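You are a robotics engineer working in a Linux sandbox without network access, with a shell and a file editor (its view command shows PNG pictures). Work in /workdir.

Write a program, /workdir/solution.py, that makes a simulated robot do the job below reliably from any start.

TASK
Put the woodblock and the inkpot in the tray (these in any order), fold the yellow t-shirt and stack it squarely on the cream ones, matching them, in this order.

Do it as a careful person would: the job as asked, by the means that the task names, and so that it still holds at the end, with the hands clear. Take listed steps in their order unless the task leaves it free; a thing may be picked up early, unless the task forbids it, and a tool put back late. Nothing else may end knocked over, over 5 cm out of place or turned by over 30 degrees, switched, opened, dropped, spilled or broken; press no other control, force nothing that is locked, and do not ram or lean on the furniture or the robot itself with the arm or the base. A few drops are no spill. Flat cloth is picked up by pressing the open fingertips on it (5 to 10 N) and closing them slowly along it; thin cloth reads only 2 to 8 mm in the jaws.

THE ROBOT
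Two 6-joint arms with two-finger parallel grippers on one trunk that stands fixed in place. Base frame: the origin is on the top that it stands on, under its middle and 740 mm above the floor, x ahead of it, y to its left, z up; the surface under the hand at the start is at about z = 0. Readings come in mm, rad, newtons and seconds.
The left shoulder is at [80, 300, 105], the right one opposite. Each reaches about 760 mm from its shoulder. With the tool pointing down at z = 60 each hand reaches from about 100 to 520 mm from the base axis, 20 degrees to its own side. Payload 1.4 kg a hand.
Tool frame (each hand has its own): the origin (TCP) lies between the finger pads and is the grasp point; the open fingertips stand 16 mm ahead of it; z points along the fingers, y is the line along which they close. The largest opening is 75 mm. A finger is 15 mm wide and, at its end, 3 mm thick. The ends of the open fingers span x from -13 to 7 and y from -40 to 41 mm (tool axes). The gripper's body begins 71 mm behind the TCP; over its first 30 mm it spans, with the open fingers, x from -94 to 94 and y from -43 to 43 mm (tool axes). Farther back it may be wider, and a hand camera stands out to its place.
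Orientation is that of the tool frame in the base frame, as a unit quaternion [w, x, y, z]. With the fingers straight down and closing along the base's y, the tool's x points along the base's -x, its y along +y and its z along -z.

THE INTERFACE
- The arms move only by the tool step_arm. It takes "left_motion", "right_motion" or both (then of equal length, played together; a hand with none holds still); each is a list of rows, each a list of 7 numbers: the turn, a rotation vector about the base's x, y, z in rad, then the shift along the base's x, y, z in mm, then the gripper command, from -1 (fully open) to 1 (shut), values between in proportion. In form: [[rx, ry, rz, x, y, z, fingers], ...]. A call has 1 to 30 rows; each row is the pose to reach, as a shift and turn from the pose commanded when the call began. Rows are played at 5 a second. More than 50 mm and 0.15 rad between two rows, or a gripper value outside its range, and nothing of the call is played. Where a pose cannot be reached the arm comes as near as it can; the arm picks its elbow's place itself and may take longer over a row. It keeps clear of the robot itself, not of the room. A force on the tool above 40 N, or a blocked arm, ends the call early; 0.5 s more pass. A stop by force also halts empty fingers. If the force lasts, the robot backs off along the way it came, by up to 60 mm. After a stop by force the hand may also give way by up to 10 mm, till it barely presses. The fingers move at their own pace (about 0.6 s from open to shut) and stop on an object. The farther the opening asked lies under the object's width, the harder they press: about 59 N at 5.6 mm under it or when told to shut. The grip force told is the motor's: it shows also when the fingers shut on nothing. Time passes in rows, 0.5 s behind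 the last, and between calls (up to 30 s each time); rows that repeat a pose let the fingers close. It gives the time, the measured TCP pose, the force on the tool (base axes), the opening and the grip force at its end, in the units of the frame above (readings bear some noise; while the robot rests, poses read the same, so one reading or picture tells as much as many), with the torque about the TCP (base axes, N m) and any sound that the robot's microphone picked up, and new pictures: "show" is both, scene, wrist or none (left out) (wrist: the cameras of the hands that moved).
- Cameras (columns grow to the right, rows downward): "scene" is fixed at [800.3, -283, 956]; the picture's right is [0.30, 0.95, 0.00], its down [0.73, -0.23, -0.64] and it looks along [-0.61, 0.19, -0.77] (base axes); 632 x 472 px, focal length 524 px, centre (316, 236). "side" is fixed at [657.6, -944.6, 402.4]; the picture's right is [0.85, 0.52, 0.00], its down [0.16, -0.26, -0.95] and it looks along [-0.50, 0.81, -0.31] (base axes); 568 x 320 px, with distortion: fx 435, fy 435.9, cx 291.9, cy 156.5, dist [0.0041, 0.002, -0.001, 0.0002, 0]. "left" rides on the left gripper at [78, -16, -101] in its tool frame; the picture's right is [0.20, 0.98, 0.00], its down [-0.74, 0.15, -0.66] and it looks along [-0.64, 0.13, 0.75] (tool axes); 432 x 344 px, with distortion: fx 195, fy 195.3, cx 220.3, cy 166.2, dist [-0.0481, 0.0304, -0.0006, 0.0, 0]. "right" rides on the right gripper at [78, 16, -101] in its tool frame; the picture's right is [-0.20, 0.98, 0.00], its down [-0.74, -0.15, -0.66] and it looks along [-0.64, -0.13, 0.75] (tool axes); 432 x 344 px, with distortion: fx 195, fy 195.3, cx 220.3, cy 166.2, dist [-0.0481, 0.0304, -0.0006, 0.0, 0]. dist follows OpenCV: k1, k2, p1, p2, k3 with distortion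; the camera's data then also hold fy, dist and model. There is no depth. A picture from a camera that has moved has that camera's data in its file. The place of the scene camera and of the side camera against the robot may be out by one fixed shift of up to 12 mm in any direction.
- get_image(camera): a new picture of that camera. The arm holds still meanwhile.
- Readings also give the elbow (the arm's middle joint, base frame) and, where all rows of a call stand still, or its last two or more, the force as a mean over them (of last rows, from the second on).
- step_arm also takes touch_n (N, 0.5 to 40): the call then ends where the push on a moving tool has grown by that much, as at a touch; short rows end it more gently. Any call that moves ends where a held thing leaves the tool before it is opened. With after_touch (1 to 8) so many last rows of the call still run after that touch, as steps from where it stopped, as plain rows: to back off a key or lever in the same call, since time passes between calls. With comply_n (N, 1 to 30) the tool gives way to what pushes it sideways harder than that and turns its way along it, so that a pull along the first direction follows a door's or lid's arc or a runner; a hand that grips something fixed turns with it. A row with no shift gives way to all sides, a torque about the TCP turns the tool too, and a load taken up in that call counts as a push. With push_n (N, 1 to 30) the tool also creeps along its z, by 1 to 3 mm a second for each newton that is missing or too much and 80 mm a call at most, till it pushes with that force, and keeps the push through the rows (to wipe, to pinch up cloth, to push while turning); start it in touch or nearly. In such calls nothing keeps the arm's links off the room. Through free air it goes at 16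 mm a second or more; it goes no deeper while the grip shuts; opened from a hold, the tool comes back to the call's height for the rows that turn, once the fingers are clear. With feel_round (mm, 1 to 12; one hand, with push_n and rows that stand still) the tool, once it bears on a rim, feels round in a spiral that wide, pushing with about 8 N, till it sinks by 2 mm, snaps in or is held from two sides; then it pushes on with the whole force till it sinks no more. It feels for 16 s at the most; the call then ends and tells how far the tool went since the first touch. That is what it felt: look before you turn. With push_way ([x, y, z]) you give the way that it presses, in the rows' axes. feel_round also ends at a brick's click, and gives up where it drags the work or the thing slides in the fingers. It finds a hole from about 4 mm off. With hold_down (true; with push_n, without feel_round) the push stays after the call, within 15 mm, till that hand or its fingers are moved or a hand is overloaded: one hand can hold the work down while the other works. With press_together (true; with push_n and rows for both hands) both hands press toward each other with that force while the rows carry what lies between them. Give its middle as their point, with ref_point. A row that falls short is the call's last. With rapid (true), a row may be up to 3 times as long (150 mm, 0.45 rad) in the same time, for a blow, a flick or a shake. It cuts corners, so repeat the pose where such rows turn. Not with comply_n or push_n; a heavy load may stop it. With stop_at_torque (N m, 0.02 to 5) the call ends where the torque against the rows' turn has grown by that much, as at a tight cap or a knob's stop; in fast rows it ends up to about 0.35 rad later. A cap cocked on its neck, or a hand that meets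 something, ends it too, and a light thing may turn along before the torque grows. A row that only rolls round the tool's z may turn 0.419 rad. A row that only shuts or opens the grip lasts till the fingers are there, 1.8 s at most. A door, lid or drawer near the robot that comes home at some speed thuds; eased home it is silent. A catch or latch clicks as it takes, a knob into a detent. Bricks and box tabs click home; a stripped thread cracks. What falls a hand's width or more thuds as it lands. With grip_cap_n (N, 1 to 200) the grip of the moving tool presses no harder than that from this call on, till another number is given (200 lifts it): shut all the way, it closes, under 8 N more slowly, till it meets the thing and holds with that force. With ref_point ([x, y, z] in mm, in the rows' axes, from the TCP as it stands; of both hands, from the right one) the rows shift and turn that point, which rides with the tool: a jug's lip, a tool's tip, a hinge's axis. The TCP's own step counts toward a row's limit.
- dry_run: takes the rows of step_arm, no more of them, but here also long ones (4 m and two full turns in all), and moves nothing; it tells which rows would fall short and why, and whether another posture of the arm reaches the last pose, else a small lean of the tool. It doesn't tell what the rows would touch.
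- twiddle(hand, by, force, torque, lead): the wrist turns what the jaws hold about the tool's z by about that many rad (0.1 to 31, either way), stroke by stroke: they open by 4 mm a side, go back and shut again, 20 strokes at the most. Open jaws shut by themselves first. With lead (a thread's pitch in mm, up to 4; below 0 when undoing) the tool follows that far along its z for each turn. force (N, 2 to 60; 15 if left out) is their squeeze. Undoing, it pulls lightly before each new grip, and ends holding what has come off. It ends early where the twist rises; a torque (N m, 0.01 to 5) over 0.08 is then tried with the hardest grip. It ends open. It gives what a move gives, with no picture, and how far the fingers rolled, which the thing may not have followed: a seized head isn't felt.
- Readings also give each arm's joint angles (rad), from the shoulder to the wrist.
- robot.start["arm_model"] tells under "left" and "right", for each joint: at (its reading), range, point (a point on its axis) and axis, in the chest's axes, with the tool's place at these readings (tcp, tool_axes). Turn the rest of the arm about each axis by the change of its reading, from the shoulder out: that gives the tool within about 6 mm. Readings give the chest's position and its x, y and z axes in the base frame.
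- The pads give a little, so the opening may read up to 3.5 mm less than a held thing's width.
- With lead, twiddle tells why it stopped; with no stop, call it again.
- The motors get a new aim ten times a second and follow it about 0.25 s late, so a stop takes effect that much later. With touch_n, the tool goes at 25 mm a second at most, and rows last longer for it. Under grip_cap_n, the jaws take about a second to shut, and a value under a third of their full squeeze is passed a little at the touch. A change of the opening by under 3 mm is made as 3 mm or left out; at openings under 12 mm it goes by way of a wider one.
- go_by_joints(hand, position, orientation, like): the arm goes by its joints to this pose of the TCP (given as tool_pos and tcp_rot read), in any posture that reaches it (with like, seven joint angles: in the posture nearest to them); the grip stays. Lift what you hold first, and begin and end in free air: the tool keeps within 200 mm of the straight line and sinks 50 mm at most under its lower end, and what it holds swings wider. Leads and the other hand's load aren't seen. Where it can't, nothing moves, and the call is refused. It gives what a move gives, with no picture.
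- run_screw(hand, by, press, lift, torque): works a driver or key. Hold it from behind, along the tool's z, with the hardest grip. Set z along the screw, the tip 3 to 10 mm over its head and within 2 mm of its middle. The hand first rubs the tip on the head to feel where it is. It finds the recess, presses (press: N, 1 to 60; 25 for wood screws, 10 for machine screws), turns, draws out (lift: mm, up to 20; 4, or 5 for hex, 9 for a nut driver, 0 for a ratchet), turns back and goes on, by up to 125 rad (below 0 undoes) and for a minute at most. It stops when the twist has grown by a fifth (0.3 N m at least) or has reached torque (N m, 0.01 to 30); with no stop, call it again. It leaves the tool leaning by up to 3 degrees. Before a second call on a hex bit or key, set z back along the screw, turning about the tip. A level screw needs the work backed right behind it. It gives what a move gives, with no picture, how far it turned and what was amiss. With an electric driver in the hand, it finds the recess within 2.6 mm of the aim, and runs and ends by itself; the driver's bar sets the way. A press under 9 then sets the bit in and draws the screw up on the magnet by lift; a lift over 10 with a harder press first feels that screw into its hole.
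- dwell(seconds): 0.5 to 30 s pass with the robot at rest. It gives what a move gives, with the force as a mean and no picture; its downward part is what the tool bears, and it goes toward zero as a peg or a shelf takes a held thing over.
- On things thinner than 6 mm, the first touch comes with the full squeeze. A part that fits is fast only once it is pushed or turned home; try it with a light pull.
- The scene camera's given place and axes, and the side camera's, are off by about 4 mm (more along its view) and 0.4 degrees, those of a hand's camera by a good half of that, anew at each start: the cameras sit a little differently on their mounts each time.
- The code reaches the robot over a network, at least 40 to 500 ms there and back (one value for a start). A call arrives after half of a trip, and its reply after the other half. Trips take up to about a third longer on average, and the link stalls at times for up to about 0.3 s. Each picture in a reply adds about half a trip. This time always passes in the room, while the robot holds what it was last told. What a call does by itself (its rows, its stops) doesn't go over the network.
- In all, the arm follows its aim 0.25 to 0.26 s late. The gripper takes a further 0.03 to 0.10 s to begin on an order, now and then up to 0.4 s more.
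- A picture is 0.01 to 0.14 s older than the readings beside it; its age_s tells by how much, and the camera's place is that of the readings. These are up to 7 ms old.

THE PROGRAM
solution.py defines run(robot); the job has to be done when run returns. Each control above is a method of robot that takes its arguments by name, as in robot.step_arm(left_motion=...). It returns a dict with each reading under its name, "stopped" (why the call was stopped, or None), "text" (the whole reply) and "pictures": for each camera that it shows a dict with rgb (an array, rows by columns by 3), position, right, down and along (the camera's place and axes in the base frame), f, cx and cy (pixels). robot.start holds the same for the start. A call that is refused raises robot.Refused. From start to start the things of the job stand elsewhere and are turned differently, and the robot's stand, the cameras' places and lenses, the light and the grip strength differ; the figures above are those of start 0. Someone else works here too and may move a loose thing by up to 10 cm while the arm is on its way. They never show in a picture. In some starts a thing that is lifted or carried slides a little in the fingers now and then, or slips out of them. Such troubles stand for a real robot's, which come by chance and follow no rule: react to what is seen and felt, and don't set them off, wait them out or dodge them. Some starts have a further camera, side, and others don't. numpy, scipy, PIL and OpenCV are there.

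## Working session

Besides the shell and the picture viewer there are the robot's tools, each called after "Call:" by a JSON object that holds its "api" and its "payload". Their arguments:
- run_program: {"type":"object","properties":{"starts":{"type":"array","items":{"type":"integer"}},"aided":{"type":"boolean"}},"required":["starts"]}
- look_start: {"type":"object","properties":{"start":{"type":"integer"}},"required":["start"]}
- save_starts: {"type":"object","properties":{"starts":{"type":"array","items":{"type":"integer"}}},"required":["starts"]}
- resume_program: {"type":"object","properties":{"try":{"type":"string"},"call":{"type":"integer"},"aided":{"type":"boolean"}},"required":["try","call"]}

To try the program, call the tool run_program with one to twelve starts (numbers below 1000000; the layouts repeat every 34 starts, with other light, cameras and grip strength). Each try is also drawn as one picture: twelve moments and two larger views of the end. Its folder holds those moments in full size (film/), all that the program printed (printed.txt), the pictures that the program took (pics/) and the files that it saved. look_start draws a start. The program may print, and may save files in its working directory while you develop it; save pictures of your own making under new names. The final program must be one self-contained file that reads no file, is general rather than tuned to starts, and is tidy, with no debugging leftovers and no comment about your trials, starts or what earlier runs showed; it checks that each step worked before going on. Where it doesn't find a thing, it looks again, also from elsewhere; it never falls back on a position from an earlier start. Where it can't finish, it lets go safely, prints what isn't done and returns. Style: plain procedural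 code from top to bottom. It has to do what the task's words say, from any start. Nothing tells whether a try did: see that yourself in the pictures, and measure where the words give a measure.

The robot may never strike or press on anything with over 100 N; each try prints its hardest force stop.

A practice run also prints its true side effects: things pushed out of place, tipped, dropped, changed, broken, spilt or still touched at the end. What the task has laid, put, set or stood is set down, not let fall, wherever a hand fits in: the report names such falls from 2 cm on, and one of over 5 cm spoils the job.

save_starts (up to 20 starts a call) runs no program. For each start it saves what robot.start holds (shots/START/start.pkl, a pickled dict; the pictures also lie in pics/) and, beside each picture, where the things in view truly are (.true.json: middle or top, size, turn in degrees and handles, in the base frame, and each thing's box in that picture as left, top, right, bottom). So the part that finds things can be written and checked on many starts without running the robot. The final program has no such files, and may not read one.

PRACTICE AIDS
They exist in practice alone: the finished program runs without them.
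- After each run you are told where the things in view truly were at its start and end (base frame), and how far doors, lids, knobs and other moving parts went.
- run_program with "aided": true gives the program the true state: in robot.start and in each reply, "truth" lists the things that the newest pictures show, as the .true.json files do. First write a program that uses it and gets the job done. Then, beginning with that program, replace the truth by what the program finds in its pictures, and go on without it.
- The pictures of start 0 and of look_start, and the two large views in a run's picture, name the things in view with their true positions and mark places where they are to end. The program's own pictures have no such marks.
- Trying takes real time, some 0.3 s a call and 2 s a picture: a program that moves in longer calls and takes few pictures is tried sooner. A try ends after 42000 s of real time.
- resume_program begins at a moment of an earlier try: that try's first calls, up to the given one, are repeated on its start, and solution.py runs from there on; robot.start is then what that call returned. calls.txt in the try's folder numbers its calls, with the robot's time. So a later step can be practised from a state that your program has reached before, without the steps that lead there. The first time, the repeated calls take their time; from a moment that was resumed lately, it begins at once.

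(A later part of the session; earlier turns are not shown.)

```bash
cd /workdir; cat src/e_shirt.py src/f_run.py; cat dev/p17.py dev/var.py dev/spy.py dev/piles.py dev/build.sh
```

```text
# ---------------------------------------------------------------- the shirt

# From the shirt's middle: where its shoulders are held (and how far inside its edge), and the lines of the side folds.
SHOULDERS, INSET, FOLD_LINE = {"left": 111.0, "right": -128.0}, 5.0, 87.0
# The halved shirt: its length, how far from its ends the hands take it, and how far to the pile's right it lies.
LENGTH, FROM_END, SHIFT = 228.0, {"left": 27.0, "right": 79.0}, 42.0
SPEED, JAWS = 200, 60.0
END, FAR, TOUCH, TWIST = 68, 109, 37, 16
P = dict(late=45, aside=35)


def see_shirt(frame, length, width, z):
    """A map of the shirt, which is expected within this rectangle."""
    now["overview"] = clear_view(frame, length, width, z)
    shirt = shirt_map(now["overview"], z)
    if not (shirt > 0).any():
        raise Trouble("the shirt is nowhere to be seen")
    return shirt


def find_cuff(pile):
    """The end of the sleeve that lies toward the left arm."""
    heap = GRID[shirt_map(now["overview"], 20) > 0]
    middle = heap.mean(0) if len(heap) > 1000 else (260, pile[1] - 560)
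    return end_of(see_shirt((*middle, 0), 300, 340, 3), 108, 32)


def take_cuff(pile):
    """Pinches the middle of that sleeve's cuff with the right hand. Returns where."""
    for _ in range(3):
        expected = find_cuff(pile)
        yaw = min(15, radial("right", expected) + 80)
        leans = hover({"right": expected}, {"right": [(yaw, 0)]}, 0, 34)
        corner = end_of(shirt_map(look("right"), 3), 108, 32, expected)
        if corner is not None and np.linalg.norm(corner - expected) < 45:
            cuff = corner + 20 * unit(205)
            pinch({"right": cuff}, 0, leans, 34, (1.5, 9), 8, {"right": [-8 * unit(108)] * 2})
            return cuff
    raise Trouble("the sleeve is not to be seen")


def drag_out(pile):
    """Drags the heap by its sleeve till it lies beside the pile, which draws the collar and the shoulders out."""
    cuff, yaw = take_cuff(pile), here("right")[3]
    end = np.array([372, max(min(placed(pile, -70, -62)[1], max(cuff[1] + 290, -40)), cuff[1] + 220)])
    # A heap near the robot is first drawn outward, so that the right hand finds room at its shoulder.
    outward = max(270 - cuff[0], 0)
    first = cuff + 60 * unit(95 if cuff[0] > 230 or cuff[1] > -300 else 50)
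    second = (335 + 0.85 * outward, max(first[1] + 30, end[1] - 178 - 0.3 * outward))
    # The sleeve stays taut as it comes down, so that its cuff does not fall on the shoulder.
    low = 16 + np.clip(in_frame(pile, end)[1] + 180, 0, PILE_TOP)
    spots = [(*first, 190), (*second, 145), (*(end - 80 * unit(58)), 128), (*(end - 28 * unit(58)), low + 40), (*end, low)]
    # On its way the hand turns as far as its wrist allows, which takes the twist out of the sleeve.
    way = [(*cuff, 190, yaw)] + [(*spot, min(radial("right", spot) + 108, yaw + 170)) for spot in spots]
    aside = [here("left"), here("left"), (290, max(end[1] + 270, 220), 170, 0)]
    carry({"right": way, "left": aside}, 250, leans=upright("right", way[-1]))
    let_go(["right"], 40)
    now["collar"] = np.array([*(end - [150, 170]), -14]), 0.0


def shoulder_point(collar, across):
    """A point just inside the shirt's upper edge, so far from its middle, and the heading from the edge inward."""
    inward = collar[2] - np.sign(across) * 25
    return placed(collar, np.interp(abs(across), EDGE_ACROSS, EDGE_BELOW), across) + INSET * unit(inward), inward


def aim_at_shoulder(hand, collar, across, z):
    """Where to pinch a shoulder, as the hand that hovers over it sees it."""
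    shirt = shirt_map(look(hand), z + 4 + z / 6) * (np.linalg.norm(GRID - tip_of(hand)[:2], axis=-1) < 125)
    misfit, closer = find_collar(shirt, collar, np.array([17, 17, 5]), (-125, 125), 4.5)
    now.setdefault("notes", []).append(("collar2", misfit, in_frame(collar, closer)))
    return inside_edge(shirt, *shoulder_point(closer, across), INSET, 20)


def take_shoulders(target):
    """Pinches both shoulders, with yaws that also serve for laying the shirt down at target."""
    place, z = now["collar"]
    shirt = see_shirt((*placed(place, 70, 0), place[2]), 240, 460, z + 4)
    misfit, collar = find_collar(shirt, place, np.array([55, 55, 25]), (-128, 128), 12)
    now.setdefault("notes", []).append(("collar1", misfit, collar, place))
    if misfit > 6:
        raise Trouble("the collar is not to be seen")
    now["collar"] = collar, z
    points, yaws, nudges = {}, {}, {}
    for hand, across in SHOULDERS.items():
        points[hand], inward = shoulder_point(collar, across)
        end = (*placed(target, *in_frame(collar, points[hand])), PILE_TOP)
        yaws[hand] = [(yaw, cost + grip_options(hand, end, [(yaw + target[2] - collar[2], 0)])[0][0])
                      for yaw, cost in yaws_for(hand, points[hand], inward + 10 * (hand == "left"), 25)]
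        to_neck = unit(heading_of(collar[:2] - points[hand]))
        nudges[hand] = (5 * to_neck + 7 * unit(inward), 8 * to_neck - 4 * unit(inward))
    leans = hover(points, yaws, z, 60)
    points = {hand: aim_at_shoulder(hand, collar, across, z) for hand, across in SHOULDERS.items()}
    pinch(points, z, leans, 28, (1.1, 3.6), 8, nudges)


def halve(target):
    """Hangs the shirt from its shoulders and lays it down, its collar at target and its lower half under its chest."""
    line = tip_of("left") - tip_of("right")
    places = {hand: shoulder_point((0, 0, 0), across)[0] for hand, across in SHOULDERS.items()}
    between = places["left"] - places["right"]
    taut = (np.linalg.norm(line[:2]) - np.linalg.norm(between)) / 2 + 2
    ways = {}
    for hand, outward, late in (("left", 1, 0), ("right", -1, P["late"])):
        below, across = places[hand] + [0, outward * taut]
        yaw = here(hand)[3] + target[2] + heading_of(between) - heading_of(line)
        # The hem hangs narrower than it is and touches down late beside the pile; both are made up for by a slant.
        first = max(10 - late, reach(target - [0, 0, 90], hand, -across - P["aside"], 225))
        path = [(first, P["aside"], 495 - below), (first, P["aside"], 440 - below)]
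        path += [(max(along - slant * late, first + 45), aside * P["aside"], height - below) for along, height, slant, aside in
                 ((70, 420, 1, 1), (170, 370, 1, 0.7), (258, 307, 1, 0.2), (266, 228, 0.3, 0), (256, 217, 0.3, 0))]
        path += [(below + 18, 0, 28), (below, 0, 8)]
        path = [(*placed(target, along, across + aside), PILE_TOP + height, yaw) for along, aside, height in path]
        ways[hand] = [tip_of(hand) + [0, 0, 90], (370, tip_of(hand)[1], 440), (340, path[0][1], path[0][2])] + path
    leans = best_grips({hand: grip_options(hand, ways[hand][-2][:3], [(ways[hand][-2][3], 0)]) for hand in HANDS})[2]
    carry({hand: ways[hand][:4] for hand in HANDS}, 300, wait=3, show="scene")
    carry({hand: ways[hand][4:-3] for hand in HANDS}, SPEED, wait=1, show="scene")
    carry({hand: ways[hand][-3:-1] for hand in HANDS}, SPEED, leans=leans)
    carry({hand: ways[hand][-1:] for hand in HANDS}, 100, leans=leans, show="scene")
    heading = heading_of(tip_of("left") - tip_of("right")) - heading_of(between)
    collar = np.mean([placed((*tip_of(hand)[:2], heading), *-places[hand]) for hand in HANDS], 0)
    now["collar"] = np.array([*collar, heading]), PILE_TOP
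    let_go(HANDS, 34)


def take_side():
    """Pinches the halved shirt through all its layers on the line of its left fold. Returns the frame of its middle."""
    collar, z = now["collar"]
    shirt = see_shirt((*placed(collar, LENGTH / 2, 0), collar[2]), 280, 360, z + 10)
    lengths = [300 - edge_along(shirt, placed(collar, 300, across), collar[2] + 180, 160) for across in (0, 60, 90)]
    length = np.nanmedian(lengths + [LENGTH])
    now.setdefault("notes", []).append(("lengths", [300 - edge_along(shirt, placed(collar, 300, across), collar[2] + 180, 160) for across in (-90, -45, 0, 45, 90)], collar))
    ends = []
    for hand, end, inward, inset, least in (("left", length, -1, 27, 3.0), ("right", 0, 1, 52, 3.8)):
        point = placed(collar, end + inward * FROM_END[hand], FOLD_LINE + now["aside"][hand])
        leans = hover({hand: point}, {hand: yaws_for(hand, point, collar[2] + 90, 15)}, z, JAWS, right=18)
        closer = inside_edge(shirt_map(look(hand), z + 10), point, collar[2] + 90 - 90 * inward, inset, 22)
        now.setdefault("notes", []).append(("aim", hand, in_frame(collar, point), in_frame(collar, closer)))
        point += 0.8 * (closer - point)
        pinch({hand: point}, z, leans, JAWS, (least, JAWS), 10, {hand: [12 * inward * unit(collar[2])] * 2})
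        ends.append(in_frame(collar, point)[0] - inward * FROM_END[hand])
    return np.array([*placed(collar, np.mean(ends), 0), collar[2]])


def fold_sides(middle, pile):
    """Hangs the halved shirt from the line of its left fold and lays it on the pile, both sides under its middle."""
    yaws = {hand: here(hand)[3] + pile[2] - middle[2] for hand in HANDS}
    held = {hand: in_frame(middle, tip_of(hand)) for hand in HANDS}
    ways = together(middle, held, yaws, [(0, -20, PILE_TOP + 100), (0, -50, PILE_TOP + 300)])
    for hand, taut, late in (("left", 5, TWIST), ("right", -5, 0)):
        # The end without the sleeve touches down later, so its hand stays behind the other.
        for across, height in ((TOUCH + 20 + late, 372), (TOUCH + late, 295), (late / 2 - FAR, 162),
                               (late / 2 + 5 - FAR, 154), (END - 10, 28), (END, 12)):
            spot = placed(pile, held[hand][0] + taut, across + now["aside"][hand])
            ways[hand].append((*spot, PILE_TOP + height, yaws[hand]))
    # The right hand ends upright; the left one makes room.
    leans = upright("right", ways["right"][-1])
    carry({hand: ways[hand][:3] for hand in HANDS}, 250, wait=5, show="scene")
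    carry({hand: ways[hand][3:5] for hand in HANDS}, SPEED, wait=1, show="scene")
    carry({hand: ways[hand][5:7] for hand in HANDS}, SPEED, leans=leans)
    carry({hand: ways[hand][7:] for hand in HANDS}, 100, leans=leans)
    now["collar"] = np.array([*placed(pile, -LENGTH / 2, 0), pile[2]]), PILE_TOP
    let_go(HANDS, 24)


def reach(frame, hand, along, radius):
    """How far to the left of a frame's axis, so far along it, a hand is at this radius from its arm's base."""
    base = in_frame(frame, BASE[hand])
    return base[1] + np.sqrt(max(radius ** 2 - (along - base[0]) ** 2, 0))


def pat(pile):
    """Presses the loops of the folds flat, all round the stack."""
    spots = [placed(pile, *spot) for spot in ((-50, 68), (20, 68), (84, 68), (84, 0), (84, -68), (20, -68), (-50, -68))]
    for hand in HANDS:
        mine = [spot for spot in spots if (hand == "left") == (np.linalg.norm(spot - BASE["left"][:2]) < 530)]
        if mine:
            hover({hand: mine[0]}, {hand: [(radial(hand, mine[0]), 0)]}, PILE_TOP + 30, 30)
            move({hand: [(*spot, PILE_TOP + height, radial(hand, spot)) for spot in mine for height in (66, 8, 8, 8, 66, 66)]}, 350)


def flaws(pile):
    """What the scene camera shows to be wrong with the folded shirt's outline, in words; empty if it is neat."""
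    shirt = np.minimum(see_shirt(pile, 330, 300, PILE_TOP + 6), shirt_map(now["overview"], PILE_TOP + 20))
    points = in_frame(pile, GRID[shirt > 0])
    if len(points) < 2000:
        return ["it is not on the pile"]
    low, high = np.percentile(points, [0.1, 99.9], axis=0)
    size = np.array([PILE_LENGTH, PILE_WIDTH])
    fill = len(points) * CELL ** 2 / np.prod(high - low)
    now.setdefault("notes", []).append(("outline", low, high, fill * 100))
    checks = {"its size is not that of the pile": abs(high - low - size).max() > 28,
              "its edges are not those of the pile": max(abs(low + size / 2).max(), abs(high - size / 2).max()) > 27,
              "it is not square": fill < 0.78}
    return [words for words, wrong in checks.items() if wrong]


def put_down(pile):
    """Lowers whatever the hands still hold onto what lies below, and lets go."""
    hands = [hand for hand in HANDS if now["opening"][hand] == 0]
    if hands:
        on_board = any(abs(in_frame(pile, tip_of(hand))[1]) < 130 for hand in hands)
        move({hand: [(*tip_of(hand)[:2], min(tip_of(hand)[2], 15 + PILE_TOP * on_board))] for hand in hands}, 150)
        let_go(hands, 60)


def sight_pile(pile):
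    """Each hand looks at the pile's corner where it will lay the shirt. Returns how far the scene camera is out."""
    errors = {}
    for hand, along in (("left", 80), ("right", -60)):
        point = placed(pile, along, END)
        yaws = yaws_for(hand, point, pile[2] + 90, 15)
        if grip_options(hand, (*point, PILE_TOP + 18), yaws)[0][0] < 2:
            hover({hand: point}, {hand: yaws}, PILE_TOP - 18, 75)
            error = in_frame(pile, pile_beside(hand, pile))
            now.setdefault("notes", []).append(("sight", hand, error, pile))
            errors |= {hand: error} if np.linalg.norm(error) < 42 else {}
    mean = 0.9 * np.mean(list(errors.values()) or [[0, 0]], 0)
    now["aside"] = {hand: 0.9 * errors[hand][1] - mean[1] if hand in errors else 0.0 for hand in HANDS}
    now["scene shift"] = np.append(placed(pile, *mean) - pile[:2], 0)
    return now["scene shift"]


# ---------------------------------------------------------------- the job

def survey(y):
    """Looks over the board, which is expected at y. Returns the frames of the tray and the pile."""
    now["overview"] = clear_view((330, y + 60, 0), 380, 420, 30)
    tray = find("tray", now["overview"])
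    tray = locate("tray", (200, y, 0), 200, 300) if tray is None else tray
    pile = find("pile", now["overview"], placed(tray, 190, 0), 150)
    return tray, locate("pile", (*placed(tray, 190, 0), 0), 300, 300) if pile is None else pile


def board_under(tray):
    """The frame of the point on the board that its load is centred on."""
    return np.array([*placed(tray, 140, 0), tray[2]])


def push_board(board, goal, extra):
    """Pushes the board by its side toward goal and extra beyond, as far as one stroke goes. Returns that stroke."""
    along, across = in_frame(board, goal)
    way, whole = np.sign(across), abs(across) + extra
    slope = np.clip(along / abs(across), -0.36, 0.36)
    forward = slope * unit(board[2]) + way * unit(board[2] + 90)
    options = []
    # Two open fingers square the board up. Where no hand can use them, shut ones push, swayed away from the pile.
    for hand, opening, length in product(HANDS, (75, 0), np.linspace(20, whole, 8)):
        pose = (goal[2] - 90 * way, -10 if way > 0 else -5, 0) if opening else (board[2], 0, 30 * way)
        steer = 0 if opening else way * np.clip(300 * (goal[2] - board[2]) / length, -25, 25)
        touch = placed(board, steer, 0) - BOARD_WIDTH / 2 * forward
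        ends = at_height([touch - 45 * forward, touch + length * forward], HOVER)
        strain = sum(arm_shape(hand, tip, attitude(*pose))[0] for tip in ends)
        cost = strain - 3 * length / whole + (0 if opening else 0.5 + 9 * (length > 140))
        options.append((cost, hand, opening, length, pose, *touch))
    _, hand, opening, length, (yaw, lean, sway), *touch = min(options)
    corners = touch + np.outer([-45, 0, length, length - 28], forward)
    yaw = radial(hand, corners[0]) + wrap(yaw - radial(hand, corners[0]))
    move(giving_way({hand: swing(hand, (*corners[0], 110), yaw, opening) + [(*corners[0], HOVER)]}), 500, {hand: lean})
    axes = attitude(yaw, lean, sway)
    play(soften({hand: [(tip, axes, opening) for tip in at_height([corners[0]] * 3, [HOVER, 18, 7])]}))
    spots = np.vstack([np.linspace(a, b, int(np.linalg.norm(b - a) / 15) + 2) for a, b in zip(corners, corners[1:])])
    rows = [(tip, axes, opening) for tip in at_height(spots, tip_of(hand)[2])]
    play({hand: rows}, push_n=4, push_way=[0, 0, -1], show="both")
    play({hand: [(tip_of(hand) + [0, 0, rise], axes, max(opening, rise / 2)) for rise in (15, 45)]})
    now.setdefault("notes", []).append(("push", hand, opening, min(options)[0], length * forward))
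    return length * forward


def slide_board(goal, may_overshoot=False):
    """Slides the board till the tray on it stands at goal."""
    extra, first = 0, in_frame(board_under(now["tray"]), board_under(goal))[1]
    for _ in range(8):
        before = now["tray"]
        lack = in_frame(board_under(before), board_under(goal))[1]
        if abs(lack) < 20 or may_overshoot and lack * first < 0:
            return
        stroke = push_board(board_under(before), board_under(goal), extra)
        now["tray"] = locate("tray", before + [*stroke, 0], 140, 260)
        extra = extra + 12 if np.linalg.norm((now["tray"] - before)[:2]) < 10 else 0
        now.setdefault("notes", []).append(("slid", in_frame(board_under(now["tray"]), board_under(goal)), now["tray"][2] - goal[2]))
    raise Trouble("the board does not slide to its place")


def bring_near(frames, room):
    """Slides the board, by room at most, till the right hand reaches across the pile, the first of the frames on it.

    Returns these frames as they lie then.
    """
    lack = -reach(np.append(placed(frames[0], -42, END), -10), "right", 0, 485)
    if min(lack, room) < 45:
        return frames
    before = now["tray"] = locate("tray", now["tray"], 140, 240)
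    slide_board(before + [*(min(lack, room) * unit(max(before[2] - 108, -100))), 0], may_overshoot=True)
    return [np.append(placed(now["tray"], *in_frame(before, frame)), frame[2] + now["tray"][2] - before[2])
            for frame in frames]


def stack_shirt(tray, pile):
    """Folds the shirt in half and then on both sides, on the pile; a far board is moved over for that, and back."""
    now["tray"] = tray
    room = -in_frame(tray, find_cuff(pile))[1] - BOARD_WIDTH / 2 - 195
    try:
        pile = survey(bring_near([pile], room)[0][1])[1]
        pile += sight_pile(pile)
        now["tray"] = now["tray"] + now["scene shift"]
        target = np.append(placed(pile, -LENGTH / 2 - 10, -SHIFT), pile[2])
        now.setdefault("notes", []).append(("target", target, PILE_TOP, 1))
        drag_out(pile)
        take_shoulders(target)
        halve(target)
        pile, collar = bring_near([pile, now["collar"][0]], np.inf)
        now["collar"] = collar, PILE_TOP
        fold_sides(take_side(), pile)
        pat(pile)
        wrong = flaws(pile)
    finally:
        put_down(pile)
        slide_board(tray + now["scene shift"])
    if wrong:
        raise Trouble(f"the shirt is not neat: {', '.join(wrong)}")


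def run(robot):
    now.update(robot.start, robot=robot, scene=robot.start["pictures"]["scene"], opening=dict.fromkeys(HANDS, 75.0))
    now["table"] = {name: table_hues(robot.start["pictures"][name]) for name in ("scene", *HANDS)}
    now["scene shift"] = np.zeros(3)
    left_to_do = ["put the inkpot in the tray", "put the woodblock in the tray", "fold and stack the shirt"]
    try:
        glimpse = find("tray", look("scene"))
        tray, pile = survey(60 if glimpse is None else glimpse[1])
        for name in SLOT:
            tray = stow(name, tray, pile)
            left_to_do.pop(0)
        play({"left": [(tip_of("left") + [0, 0, 10], tool_axes("left"), 60)]}, grip_cap_n=200)
        stack_shirt(*survey(tray[1]))
        left_to_do.pop(0)
    except (Trouble, robot.Refused) as trouble:
        print(f"Stopped: {trouble}. Not done: {'; '.join(left_to_do)}.")


def main(robot):
    now.update(robot.start, robot=robot, scene=robot.start["pictures"]["scene"], opening=dict.fromkeys(HANDS, 75.0))
    now["table"] = {name: table_hues(robot.start["pictures"][name]) for name in ("scene", *HANDS)}
    now["scene shift"] = np.zeros(3)
    glimpse = find("tray", look("scene"))
    tray, pile = survey(60 if glimpse is None else glimpse[1])
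    for name in SLOT:
        tray = stow(name, tray, pile)
    play({"left": [(tip_of("left") + [0, 0, 10], tool_axes("left"), 60)]}, grip_cap_n=200)
    tray,pile=survey(tray[1])
    now["tray"] = tray
    room = -in_frame(tray, find_cuff(pile))[1] - BOARD_WIDTH / 2 - 195
    pile = survey(bring_near([pile], room)[0][1])[1]
    pile += sight_pile(pile)
    now["tray"] = now["tray"] + now["scene shift"]
    bring_near([pile], 130)
    slide_board(tray + now["scene shift"])


def before(spy):
    k=VAR['k']=layout() if 'cream1' in TRUTH else -1
_pat=pat;_flaws=flaws
def pat(pile):
    now['robot'].get_image(camera='scene');side_look()
    if TRUTH: report('laid')
    _pat(pile)
def flaws(pile):
    w=_flaws(pile);side_look()
    if TRUTH: report('end')
    views(pile)
    return w


# ---------------------------------------------------------------- practice logger
import pickle,time,os,sys
LOG=[];TRUTH={};TAG=['start'];VAR={}
class Spy:
    def __init__(s,robot): s.r=robot;s.Refused=robot.Refused;s.start=s.keep(robot.start,None)
    def keep(s,r,args):
        for x in r.get('truth') or []:
            n=x['name']
            if n=='tray' and 'top' in x: n='traytop'
            if n.startswith('folded'): n='cream%d'%(x['centre'][2]>30)
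            TRUTH[n]=x
        q={k:v for k,v in r.items() if k!='pictures'};q['cams']={c:{k:v for k,v in p.items() if k!='rgb'} for c,p in (r.get('pictures') or {}).items()}
        if LOG: LOG[-1]['notes']=now.pop('notes',[])+now.pop('fits',[])
        LOG.append(dict(tag=TAG[0],args=args,r=q,wall=time.time(),strain=now.pop('strain',None),opening=dict(now.get('opening',{})),state={k:now[k] for k in('scene shift',) if k in now}))
        with open('log.pkl','wb') as f: pickle.dump(LOG,f)
        if r.get('stopped') or 'out of reach' in r.get('text',''): print('STOP',TAG[0],r.get('stopped'),[l[:120] for l in r['text'].split('\n') if 'out of reach' in l])
        r={k:v for k,v in r.items() if k!='truth'};r.setdefault('pictures',{});return r
    def name(s):
        f=sys._getframe(2);ns=[]
        while f and f.f_code.co_name!='run': ns.append(f.f_code.co_name);f=f.f_back
        ns=[n for n in ns[::-1] if n not in('move','play','fold_shirt','stack_shirt','main','side_look')];TAG[0]='.'.join(ns[:1]+ns[1:][-1:])
    def step_arm(s,**k):
        s.name();r=s.keep(s.r.step_arm(**k),k)
        if k.get('show')=='scene' and not any(now['opening'].values()) and 'side' in s.start['pictures'] and VAR.get('side',1): s.keep(s.r.get_image(camera='side'),{})
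        return r
    def get_image(s,**k): s.name();return s.keep(s.r.get_image(**k),k)
def note(*a): now.setdefault('notes',[]).append(a)
def say(*a): note(*a);print(*[np.round(x,1) if isinstance(x,(float,np.ndarray,np.floating)) else x for x in a])
def side_look():
    if 'side' in now['robot'].start['pictures']: now['robot'].get_image(camera='side')
main=run
def run(robot):
    spy=Spy(robot)
    try:
        if 'before' in globals(): before(spy)
        main(spy)
        if 'after' in globals(): after()
    except Exception as e:
        import traceback;print('TROUBLE',repr(e)[:200],[t.lineno for t in traceback.extract_tb(e.__traceback__)])
    LOG[-1]['notes']=now.pop('notes',[])+now.pop('fits',[])
    with open('log.pkl','wb') as f: pickle.dump(LOG,f)
PILES=[(359,42),(431,231),(401,40),(430,-12),(412,34),(415,97),(362,-27),(394,28),(453,308),(339,78),(421,364),(409,147),(366,27),(382,62),(368,34),(388,93),(370,-19),(353,-2),(373,79),(410,190),(364,-21),(342,5),(389,-15),(433,110),(404,100),(398,7),(387,58),(371,-3),(378,4),(463,376),(370,-3),(356,91),(407,36),(402,20)]
def truepile(): b=TRUTH['cream1'];return np.array([*b['centre'][:2],b['yaw']%180-90])
def layout(): c=TRUTH['cream1']['centre'] if 'cream1' in TRUTH else (0,0);return int(np.argmin([np.hypot(*np.subtract(p,c[:2])) for p in PILES]))
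def report(t):
    y=TRUTH['yellow t-shirt'];c=in_frame(truepile(),y['corners']);note(t,c.min(0),c.max(0),in_frame(truepile(),y['neck']),y['top_z']-48)
def views(pile):
    move({'right':swing('right',(300,-330,170),0,50)},600)
    for a,b in((40,-40),(-70,40)):
        p=placed(pile,a,b);move({'left':swing('left',(*p,170),0,75)},500,show='wrist')
#!/bin/bash
# build.sh [extra parts]: solution.py = src + extras
cd /workdir; cat src/[a-f]_*.py "$@" > solution.py; wc -l solution.py
```

```bash
cd /workdir; cat dev/t27.py; python dev/t27.py 17 1 8 10 29 63 44 5 11 19 23 24 53 2>&1 | cut -c1-220; ls runs | tail -15
```

```text
"""pushes: start/end tip in the board's frame"""
import sys;sys.path.insert(0,'/workdir/dev')
from ctx import *
np.set_printoptions(precision=0,suppress=True,linewidth=200,legacy='1.25')
run=int(sys.argv[1]);g=prog();globals().update({k:v for k,v in g.items() if k not in("run","at","pose")})
def fr(x): return np.array([*x['centre'][:2],(x['yaw']+45)%90-45])
for i in map(int,sys.argv[2:]):
    L=util.log(run,i);B=None;T=None;rel=None;print('==',i)
    for k,e in enumerate(L):
        B0=B;got=set()
        for x in e['r'].get('truth') or []:
            if x['name']=='stock board': B=fr(x);got.add(1)
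            if x['name']=='tray' and 'top' not in x: T=fr(x);got.add(2)
        if len(got)==2:
            r=in_frame(B,T)
            if rel is None or np.linalg.norm(r-rel)>3: print('   ',k,e['tag'],'tray on board',r,'%.0f'%(T[2]-B[2]),'board',B);rel=r
        if 'push_board' in e['tag'] and e['args'].get('push_n'):
            h=[h for h in HANDS if h+'_motion' in e['args']][0]
            at(g,run,i,k-1);a=tip_of(h);aa=np.array(attitude_of(h));m=np.array(e['args'][h+'_motion'])[:,3:6];far=m[np.linalg.norm(m,axis=1).argmax()]
            at(g,run,i,k);b=tip_of(h)
            print(k,h[0],'%.0f'%now[h+'_grip_width'],aa,np.array(attitude_of(h)),'start',in_frame(B0,a),'%.0f'%a[2],'cmd',far[:2],'far',in_frame(B,a+far),'end',in_frame(B,b),'%.0f'%b[2],'moved',B-B0,'->',B,'STOP' if now['stopped'] else '')
        for n in e.get('notes',[]):
            if n[0]=='slid': print('      seen lack',n[1],'%.0f'%n[2],'shift',e['state']['scene shift'])
== 1
    0 start tray on board [-130.   -0.] 0 board [370. 249. -19.]
21 l 75 [71. -5. -0.] [71. -7. -1.] start [-18. 163.] 13 cmd [ -38. -211.] far [ 14. 104.] end [ 14. 123.] 1 moved [ -47. -146.    1.] -> [323. 103. -18.] 
      seen lack [ 23. -12.] 1 shift [0. 0. 0.]
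    29 bring_near.push_board tray on board [-130.    6.] 0 board [307.  45. -16.]
29 l 75 [72. -5. -0.] [72. -5. -1.] start [-19. 153.] 6 cmd [ -19. -120.] far [ 0. 92.] end [ -2. 119.] 2 moved [-16. -58.   2.] -> [307.  45. -16.] 
      seen lack [  8. -21.] 1 shift [-3. -7.  0.]
34 l 75 [72. -5.  0.] [72. -6. -1.] start [-48. 160.] 10 cmd [  4. -71.] far [-26.  96.] end [-31. 122.] 2 moved [ 0. -4.  0.] -> [307.  41. -16.] 
      seen lack [  6. -20.] 2 shift [-3. -7.  0.]
    39 slide_board.push_board tray on board [-130.   -0.] -1 board [315.  78. -13.]
39 r 0 [-16.  -0.  30.] [-17.  -0.  29.] start [  -4. -155.] 5 cmd [ 52. 172.] far [ -0. -14.] end [  -5. -122.] 3 moved [ 8. 37.  3.] -> [315.  78. -13.] STOP
      seen lack [ 12. 180.] 5 shift [-3. -7.  0.]
    44 slide_board.push_board tray on board [-131.   -8.] 0 board [325. 122. -11.]
44 r 0 [-14.   0.  30.] [-15.  -1.  28.] start [ -18. -156.] 10 cmd [ 53. 170.] far [ -5. -23.] end [ -17. -123.] 3 moved [10. 44.  2.] -> [325. 122. -11.] STOP
      seen lack [ 18. 143.] 7 shift [-3. -7.  0.]
49 l 75 [-109.  -10.    0.] [-108.  -13.    0.] start [ -18. -167.] 15 cmd [ 63. 179.] far [  11. -116.] end [   9. -131.] 1 moved [ 38. 133.  -7.] -> [363. 255. -18.] 
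      seen lack [9. 5.] 1 shift [-3. -7.  0.]
== 8
    0 start tray on board [-129.   -0.] 0 board [389. 307.   0.]
20 l 75 [90. -5. -1.] [89. -7.  0.] start [ 44. 146.] 13 cmd [ -30. -158.] far [ 14. 111.] end [ 14. 126.] 2 moved [  -5. -121.   -3.] -> [384. 186.  -3.] 
      seen lack [-15.   9.] -3 shift [0. 0. 0.]
28 l 75 [87. -5. -1.] [87. -6. -0.] start [ 29. 155.] 12 cmd [ -33. -173.] far [ 11. 108.] end [ 13. 131.] 2 moved [ -17. -127.   -2.] -> [367.  59.  -5.] 
      seen lack [-5.  0.] -3 shift [-7.  8.  0.]
    33 slide_board.push_board tray on board [-130.   -3.] 0 board [358. 150.   7.]
33 r 0 [-6.  0. 30.] [-5.  2. 32.] start [  23. -157.] 9 cmd [ 13. 163.] far [ 21. -89.] end [  23. -109.] 7 moved [-9. 91. 12.] -> [358. 150.   7.] 
      seen lack [ 51. 153.] 7 shift [-7.  8.  0.]
    38 slide_board.push_board tray on board [-133.  -16.] -1 board [362. 243.  11.]
38 r 0 [ 7.  1. 30.] [ 7.  3. 32.] start [ -64. -162.] 13 cmd [ 32. 164.] far [-31. -86.] end [ -31. -106.] 7 moved [ 5. 84.  3.] -> [362. 243.  11.] 
    39 slide_board.push_board tray on board [-133.  -22.] 0 board [361. 250.  10.]
      seen lack [41. 73.] 10 shift [-7.  8.  0.]
43 l 75 [-90.  -9.   1.] [-90. -11.  -0.] start [ -49. -183.] 16 cmd [ 19. 129.] far [ -21. -108.] end [ -28. -130.] 0 moved [ 6. 50. -1.] -> [367. 300.   9.] 
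      seen lack [27. 28.] 9 shift [-7.  8.  0.]
48 l 75 [-90. -10.   0.] [-90. -11.   1.] start [ -50. -180.] 13 cmd [13. 77.] far [ -26. -109.] end [ -34. -131.] 1 moved [1. 2. 0.] -> [368. 302.   9.] 
      seen lack [26. 24.] 9 shift [-7.  8.  0.]
53 l 75 [-90. -10.   0.] [-91. -12.   1.] start [ -52. -177.] 10 cmd [16. 84.] far [ -24. -110.] end [ -29. -131.] 0 moved [ 1. 13. -1.] -> [369. 315.   8.] 
      seen lack [23. 18.] 7 shift [-7.  8.  0.]
== 10
    0 start tray on board [-129.   -0.] 0 board [358. 354.   8.]
20 l 75 [98. -4. -1.] [98. -7. -0.] start [ 64. 158.] 17 cmd [ -35. -193.] far [ 32. 107.] end [ 38. 124.] 1 moved [ -11. -137.   -1.] -> [347. 217.   7.] 
      seen lack [-15.  -8.] -1 shift [0. 0. 0.]
28 l 74 [97. -5. -0.] [97. -7. -0.] start [ 51. 156.] 13 cmd [ -29. -174.] far [ 29. 113.] end [ 39. 130.] 1 moved [ -14. -129.   -1.] -> [333.  88.   6.] 
      seen lack [-8.  5.] -2 shift [-7. -3.  0.]
    33 slide_board.push_board tray on board [-131.  -11.] 0 board [323. 184.  14.]
33 r 0 [ 5.  0. 30.] [ 5.  2. 32.] start [ -21. -161.] 12 cmd [ 18. 176.] far [  4. -86.] end [   3. -106.] 7 moved [-10.  96.   8.] -> [323. 184.  14.] 
      seen lack [ 77. 164.] 6 shift [-7. -3.  0.]
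    38 slide_board.push_board tray on board [-131.  -15.] 0 board [329. 335.  14.]
38 l 74 [-82.  -9.   0.] [-82. -11.   1.] start [ -56. -175.] 17 cmd [ 22. 223.] far [ -19. -100.] end [ -24. -122.] 3 moved [  8. 141.  -1.] -> [329. 335.  14.] 
      seen lack [35. 27.] 6 shift [-7. -3.  0.]
43 l 74 [-82. -10.   0.] [-83. -10.   2.] start [ -51. -175.] 8 cmd [ 7. 79.] far [ -26. -100.] end [ -28. -125.] 3 moved [0. 0. 0.] -> [329. 335.  14.] 
      seen lack [35. 28.] 6 shift [-7. -3.  0.]
48 l 74 [-82. -10.   1.] [-83. -10.   1.] start [ -50. -176.] 9 cmd [ 7. 92.] far [-24. -95.] end [ -29. -121.] 3 moved [1. 8. 0.] -> [330. 343.  14.] 
      seen lack [33. 22.] 5 shift [-7. -3.  0.]
53 l 74 [-82. -10.   0.] [-83. -10.   1.] start [ -54. -172.] 9 cmd [10. 95.] far [-24. -99.] end [ -30. -124.] 2 moved [ 0. 17. -1.] -> [330. 360.  13.] 
      seen lack [28.  6.] 5 shift [-7. -3.  0.]
== 29
    0 start tray on board [-130.   -0.] 0 board [400. 371.   2.]
    21 bring_near.push_board tray on board [-129.    3.] 0 board [378. 243.  -3.]
21 l 75 [93. -5.  0.] [92. -7. -2.] start [ 56. 168.] 23 cmd [ -53. -304.] far [19. -6.] end [24. 14.] 6 moved [ -22. -128.   -5.] -> [378. 243.  -3.] 
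      seen lack [ -18. -129.] -6 shift [0. 0. 0.]
26 l 75 [93. -5. -0.] [92. -7. -1.] start [ 46. 165.] 10 cmd [ -34. -172.] far [ 31. 110.] end [ 39. 131.] 0 moved [ -24. -114.   -4.] -> [354. 129.  -7.] 
      seen lack [  1. -15.] -10 shift [0. 0. 0.]
34 r 0 [-7.  1. 35.] [-7.  2. 31.] start [  25. -151.] 38 cmd [ 23. 148.] far [  28. -130.] end [  23. -145.] 43 moved [-22. 117.  18.] -> [331. 252.  12.] 
      seen lack [92. 92.] 10 shift [-19. -12.   0.]
39 l 75 [-87. -10.   1.] [-86. -11.   1.] start [ -52. -155.] 36 cmd [ 17. 146.] far [ -46. -115.] end [ -48. -139.] 40 moved [ -6. 107.  12.] -> [325. 360.  25.] 
      seen lack [ 71. -26.] 22 shift [-19. -12.   0.]
44 l 75 [93. -5.  0.] [93. -5. -1.] start [-58. 150.] 9 cmd [ 55. -49.] far [-52. 123.] end [-58. 148.] 0 moved [ 27. -38.  -7.] -> [352. 322.  18.] 
      seen lack [60. 25.] 15 shift [-19. -12.   0.]
49 l 75 [-87. -10.   3.] [-87. -11.  -1.] start [ -50. -162.] 30 cmd [-3. 81.] far [ -41. -122.] end [ -50. -142.] 31 moved [-11.  39.   5.] -> [341. 361.  23.] 
      seen lack [ 57. -18.] 20 shift [-19. -12.   0.]
== 63
    0 start tray on board [-130.   -0.] 0 board [400. 371.   2.]
    23 bring_near.push_board tray on board [-130.    3.] 0 board [388. 112.   1.]
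23 l 75 [92. -5. -0.] [91. -6. -2.] start [ 48. 153.] 15 cmd [ -55. -310.] far [  2. 103.] end [ 10. 125.] 1 moved [ -12. -259.   -1.] -> [388. 112.   1.] 
      seen lack [-34.  -9.] -2 shift [0. 0. 0.]
    32 bring_near.push_board tray on board [-129.    8.] 0 board [373.   7.  -2.]
32 l 75 [90. -5. -0.] [90. -5. -1.] start [ 49. 157.] 11 cmd [ -31. -173.] far [27. 91.] end [ 35. 117.] 3 moved [ -15. -105.   -3.] -> [373.   7.  -2.] 
      seen lack [ -7. -27.] -4 shift [4. 2. 0.]
37 l 75 [90. -5. -0.] [90. -5. -1.] start [ 69. 162.] 12 cmd [-26. -72.] far [47. 92.] end [ 56. 118.] 3 moved [-1. -3.  0.] -> [372.   4.  -2.] 
      seen lack [ -7. -23.] -4 shift [4. 2. 0.]
42 l 75 [90. -5. -0.] [90. -6. -0.] start [ 77. 161.] 12 cmd [-33. -80.] far [ 55. 101.] end [ 64. 124.] 3 moved [ -9. -21.   0.] -> [363. -17.  -2.] 
      seen lack [-0. -5.] -4 shift [4. 2. 0.]
47 r 0 [-4.  0. 30.] [-4.  2. 32.] start [  29. -146.] 12 cmd [ 14. 167.] far [ 30. -93.] end [  31. -115.] 1 moved [-12. 105.  15.] -> [351.  88.  13.] 
    48 slide_board.push_board tray on board [-129.    4.] 0 board [350.  94.  13.]
      seen lack [105. 253.] 10 shift [4. 2. 0.]
    52 slide_board.push_board tray on board [-133.  -11.] -1 board [349. 198.  15.]
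52 r 0 [12.  0. 30.] [12.  2. 32.] start [ -64. -150.] 9 cmd [ 25. 173.] far [-27. -88.] end [ -29. -110.] 4 moved [ -1. 104.   2.] -> [349. 198.  15.] 
    53 slide_board.push_board tray on board [-133.  -18.] 0 board [347. 207.  14.]
      seen lack [ 91. 166.] 11 shift [4. 2. 0.]
    57 slide_board.push_board tray on board [-135.  -23.] 0 board [347. 356.  17.]
57 l 75 [-88. -10.   0.] [-88. -10.   2.] start [ -41. -177.] 14 cmd [ 26. 222.] far [  -5. -112.] end [ -10. -137.] 3 moved [  0. 149.   3.] -> [347. 356.  17.] 
      seen lack [59. 20.] 15 shift [4. 2. 0.]
== 44
    0 start tray on board [-129.   -0.] 0 board [358. 354.   8.]
27 l 75 [99. -4. -1.] [99. -8.  0.] start [ 65. 172.] 13 cmd [ -31. -188.] far [ 32. 108.] end [ 39. 122.] 1 moved [  -8. -121.    0.] -> [350. 233.   8.] 
      seen lack [-19. -15.] -2 shift [0. 0. 0.]
35 l 75 [98. -5. -0.] [99. -7. -0.] start [ 59. 160.] 11 cmd [ -32. -177.] far [ 23. 113.] end [ 31. 129.] 1 moved [  -5. -126.   -1.] -> [345. 107.   7.] 
      seen lack [-18.   2.] -2 shift [ -8. -13.   0.]
    40 slide_board.push_board tray on board [-131.   -8.] 0 board [332. 198.  16.]
40 r 0 [ 6.  1. 30.] [ 6.  2. 32.] start [ -10. -152.] 11 cmd [  6. 162.] far [  5. -86.] end [   6. -106.] 8 moved [-13.  91.   9.] -> [332. 198.  16.] 
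      seen lack [ 68. 147.] 7 shift [ -8. -13.   0.]
    45 slide_board.push_board tray on board [-132.  -12.] 0 board [336. 339.  15.]
45 l 75 [-81. -10.   0.] [-81. -11.   1.] start [ -50. -165.] 17 cmd [ 12. 203.] far [-22. -99.] end [ -24. -121.] 3 moved [  7. 132.  -2.] -> [336. 339.  15.] 
      seen lack [26. 23.] 6 shift [ -8. -13.   0.]
50 l 75 [-81. -10.   0.] [-82. -11.   1.] start [ -49. -168.] 12 cmd [ 4. 73.] far [ -26. -101.] end [ -32. -124.] 3 moved [-1.  2.  0.] -> [335. 341.  15.] 
      seen lack [27. 22.] 6 shift [ -8. -13.   0.]
55 l 75 [-81. -10.   0.] [-82. -11.   1.] start [ -50. -169.] 13 cmd [ 5. 85.] far [-27. -98.] end [ -31. -121.] 3 moved [ 1. 10.  0.] -> [336. 351.  15.] 
      seen lack [24. 15.] 5 shift [ -8. -13.   0.]
== 5
    0 start tray on board [-130.    0.] 0 board [351.  94.   1.]
20 l 75 [91. -5. -0.] [91. -7. -0.] start [ 35. 160.] 9 cmd [ -23. -128.] far [ 18. 111.] end [ 24. 131.] -1 moved [ -7. -79.   0.] -> [344.  15.   1.] 
      seen lack [-7. -3.] -1 shift [0. 0. 0.]
    28 slide_board.push_board tray on board [-131.   -5.] 0 board [344.  84.   4.]
28 r 0 [ 0.  0. 30.] [ 0.  1. 32.] start [ -12. -156.] 7 cmd [ 10. 124.] far [  -6. -100.] end [  -6. -122.] -4 moved [ 0. 69.  3.] -> [344.  84.   4.] 
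      seen lack [ 9. 15.] 3 shift [-4. -5.  0.]
== 11
    0 start tray on board [-130.    0.] 0 board [348. 131.  13.]
    23 bring_near.push_board tray on board [-127.    6.] 1 board [333.  38.  -1.]
23 l 0 [ 13.   0. -30.] [ 13.   1. -31.] start [ 65. 134.] 10 cmd [ -13. -144.] far [33. 94.] end [ 38. 122.] 6 moved [-15. -93. -14.] -> [333.  38.  -1.] 
      seen lack [  2. -11.] -13 shift [0. 0. 0.]
    31 slide_board.push_board tray on board [-127.    2.] 0 board [329.  86.   6.]
31 r 0 [ 0.  0. 30.] [ 0.  1. 31.] start [  20. -156.] 9 cmd [ 16. 131.] far [ 30. -76.] end [  31. -100.] 8 moved [-4. 48.  7.] -> [329.  86.   6.] 
      seen lack [21. 34.] -6 shift [-12.  10.   0.]
37 r 0 [ 7.  0. 29.] [ 7.  1. 31.] start [ -22. -166.] 8 cmd [20. 83.] far [  8. -86.] end [   3. -107.] 7 moved [0. 0. 0.] -> [327.  96.   7.] 
      seen lack [21. 34.] -6 shift [-12.  10.   0.]
43 r 0 [ 7.  0. 30.] [ 7.  1. 31.] start [ -22. -165.] 10 cmd [23. 95.] far [ 12. -74.] end [  7. -99.] 7 moved [0. 0. 0.] -> [327.  96.   7.] 
    44 slide_board.push_board tray on board [-128.   -4.] 0 board [326. 107.   8.]
      seen lack [21. 29.] -6 shift [-12.  10.   0.]
49 r 0 [ 7.  1. 30.] [ 8.  1. 31.] start [ -25. -170.] 10 cmd [ 24. 101.] far [ 12. -77.] end [  8. -99.] 8 moved [0. 4. 0.] -> [326. 111.   8.] 
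    50 slide_board.push_board tray on board [-127.   -8.] 0 board [324. 119.   9.]
      seen lack [22. 17.] -4 shift [-12.  10.   0.]
== 19
    0 start tray on board [-130.    1.] 0 board [347. 194.  -5.]
    20 bring_near.push_board tray on board [-130.    4.] 0 board [315.  26. -11.]
20 l 75 [84. -5. -1.] [84. -8.  0.] start [ 35. 148.] 9 cmd [ -40. -204.] far [ 18. 114.] end [ 20. 131.] 2 moved [ -32. -168.   -6.] -> [315.  26. -11.] 
      seen lack [3. 6.] -6 shift [0. 0. 0.]
    28 slide_board.push_board tray on board [-129.   -6.] 0 board [317. 126.   0.]
28 r 0 [-12.   0.  30.] [-12.   0.  30.] start [   9. -146.] 8 cmd [ 34. 167.] far [ 14. -78.] end [  11. -102.] 13 moved [  2. 100.  11.] -> [317. 126.   0.] 
      seen lack [27. 69.] 6 shift [-18.  17.   0.]
33 l 75 [-96.  -9.   1.] [-97. -13.  -1.] start [ -54. -157.] 17 cmd [ 40. 116.] far [  -6. -109.] end [ -13. -125.] 2 moved [ 7. 67. -8.] -> [325. 197.  -8.] 
      seen lack [21.  9.] -3 shift [-18.  17.   0.]
== 23
    0 start tray on board [-131.    1.] 0 board [370. 117.  -9.]
21 l 75 [80. -5. -0.] [80. -8. -0.] start [ 13. 152.] 8 cmd [ -28. -156.] far [ 10. 111.] end [ 10. 128.] -2 moved [ -24. -114.   -3.] -> [346.   3. -12.] 
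      seen lack [ 4. -2.] -2 shift [0. 0. 0.]
    29 slide_board.push_board tray on board [-130.   -4.] 0 board [353. 105.  -2.]
29 r 0 [-12.   0.  30.] [-12.   1.  32.] start [  14. -149.] 8 cmd [ 32. 153.] far [ 11. -97.] end [  12. -118.] 3 moved [  7. 102.  10.] -> [353. 105.  -2.] 
      seen lack [17. 22.] 6 shift [-1.  1.  0.]
34 r 0 [-4. -0. 30.] [-4.  1. 31.] start [ -78. -162.] 5 cmd [29. 66.] far [-52. -97.] end [ -59. -118.] 3 moved [0. 1. 0.] -> [353. 106.  -2.] 
      seen lack [16. 21.] 6 shift [-1.  1.  0.]
    39 slide_board.push_board tray on board [-131.   -7.] 0 board [355. 112.  -3.]
39 r 0 [-5. -0. 30.] [-4.  1. 31.] start [ -76. -163.] 6 cmd [33. 77.] far [-46. -92.] end [ -52. -115.] 3 moved [ 2.  6. -1.] -> [355. 112.  -3.] 
      seen lack [16. 14.] 6 shift [-1.  1.  0.]
== 24
    0 start tray on board [-130.   -0.] 0 board [341.  92.   6.]
    20 bring_near.push_board tray on board [-129.    3.] 1 board [331.  36.  -2.]
20 l 0 [  6.   1. -30.] [  6.   1. -31.] start [ 50. 143.] 12 cmd [ -19. -105.] far [ 22. 100.] end [ 28. 123.] -1 moved [-10. -56.  -8.] -> [331.  36.  -2.] 
      seen lack [-1. -8.] -8 shift [0. 0. 0.]
28 r 0 [-2.  0. 30.] [-2.  1. 31.] start [   4. -151.] 9 cmd [21. 95.] far [ 14. -92.] end [  12. -115.] 5 moved [ 0. 35.  5.] -> [331.  71.   3.] 
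      seen lack [11. 16.] -3 shift [-3.  8.  0.]
== 53
    0 start tray on board [-130.    1.] 0 board [347. 194.  -5.]
20 l 75 [85. -5. -0.] [85. -7. -0.] start [ 31. 154.] 14 cmd [ -36. -211.] far [ 18. 111.] end [ 19. 128.] 1 moved [ -25. -168.   -3.] -> [322.  26.  -8.] 
      seen lack [-4.  3.] -3 shift [0. 0. 0.]
    28 slide_board.push_board tray on board [-129.  -11.] 0 board [320. 133.   2.]
28 r 0 [-8. -0. 30.] [-8.  1. 31.] start [  -0. -140.] 10 cmd [ 31. 168.] far [ 11. -78.] end [  10. -101.] 12 moved [ -2. 107.  10.] -> [320. 133.   2.] 
    29 slide_board.push_board tray on board [-130.  -15.] -1 board [320. 144.   3.]
      seen lack [29. 71.] 7 shift [-16.  18.   0.]
33 l 75 [-95. -10.   0.] [-96. -12.  -0.] start [ -58. -162.] 12 cmd [ 40. 117.] far [ -20. -108.] end [ -26. -126.] 2 moved [ 25.  57. -11.] -> [345. 201.  -8.] 
      seen lack [ 3. 18.] -3 shift [-16.  18.   0.]
016_start6
016_start7
016_start9
017_start1
017_start10
017_start11
017_start19
017_start23
017_start24
017_start29
017_start44
017_start5
017_start53
017_start63
017_start8
```

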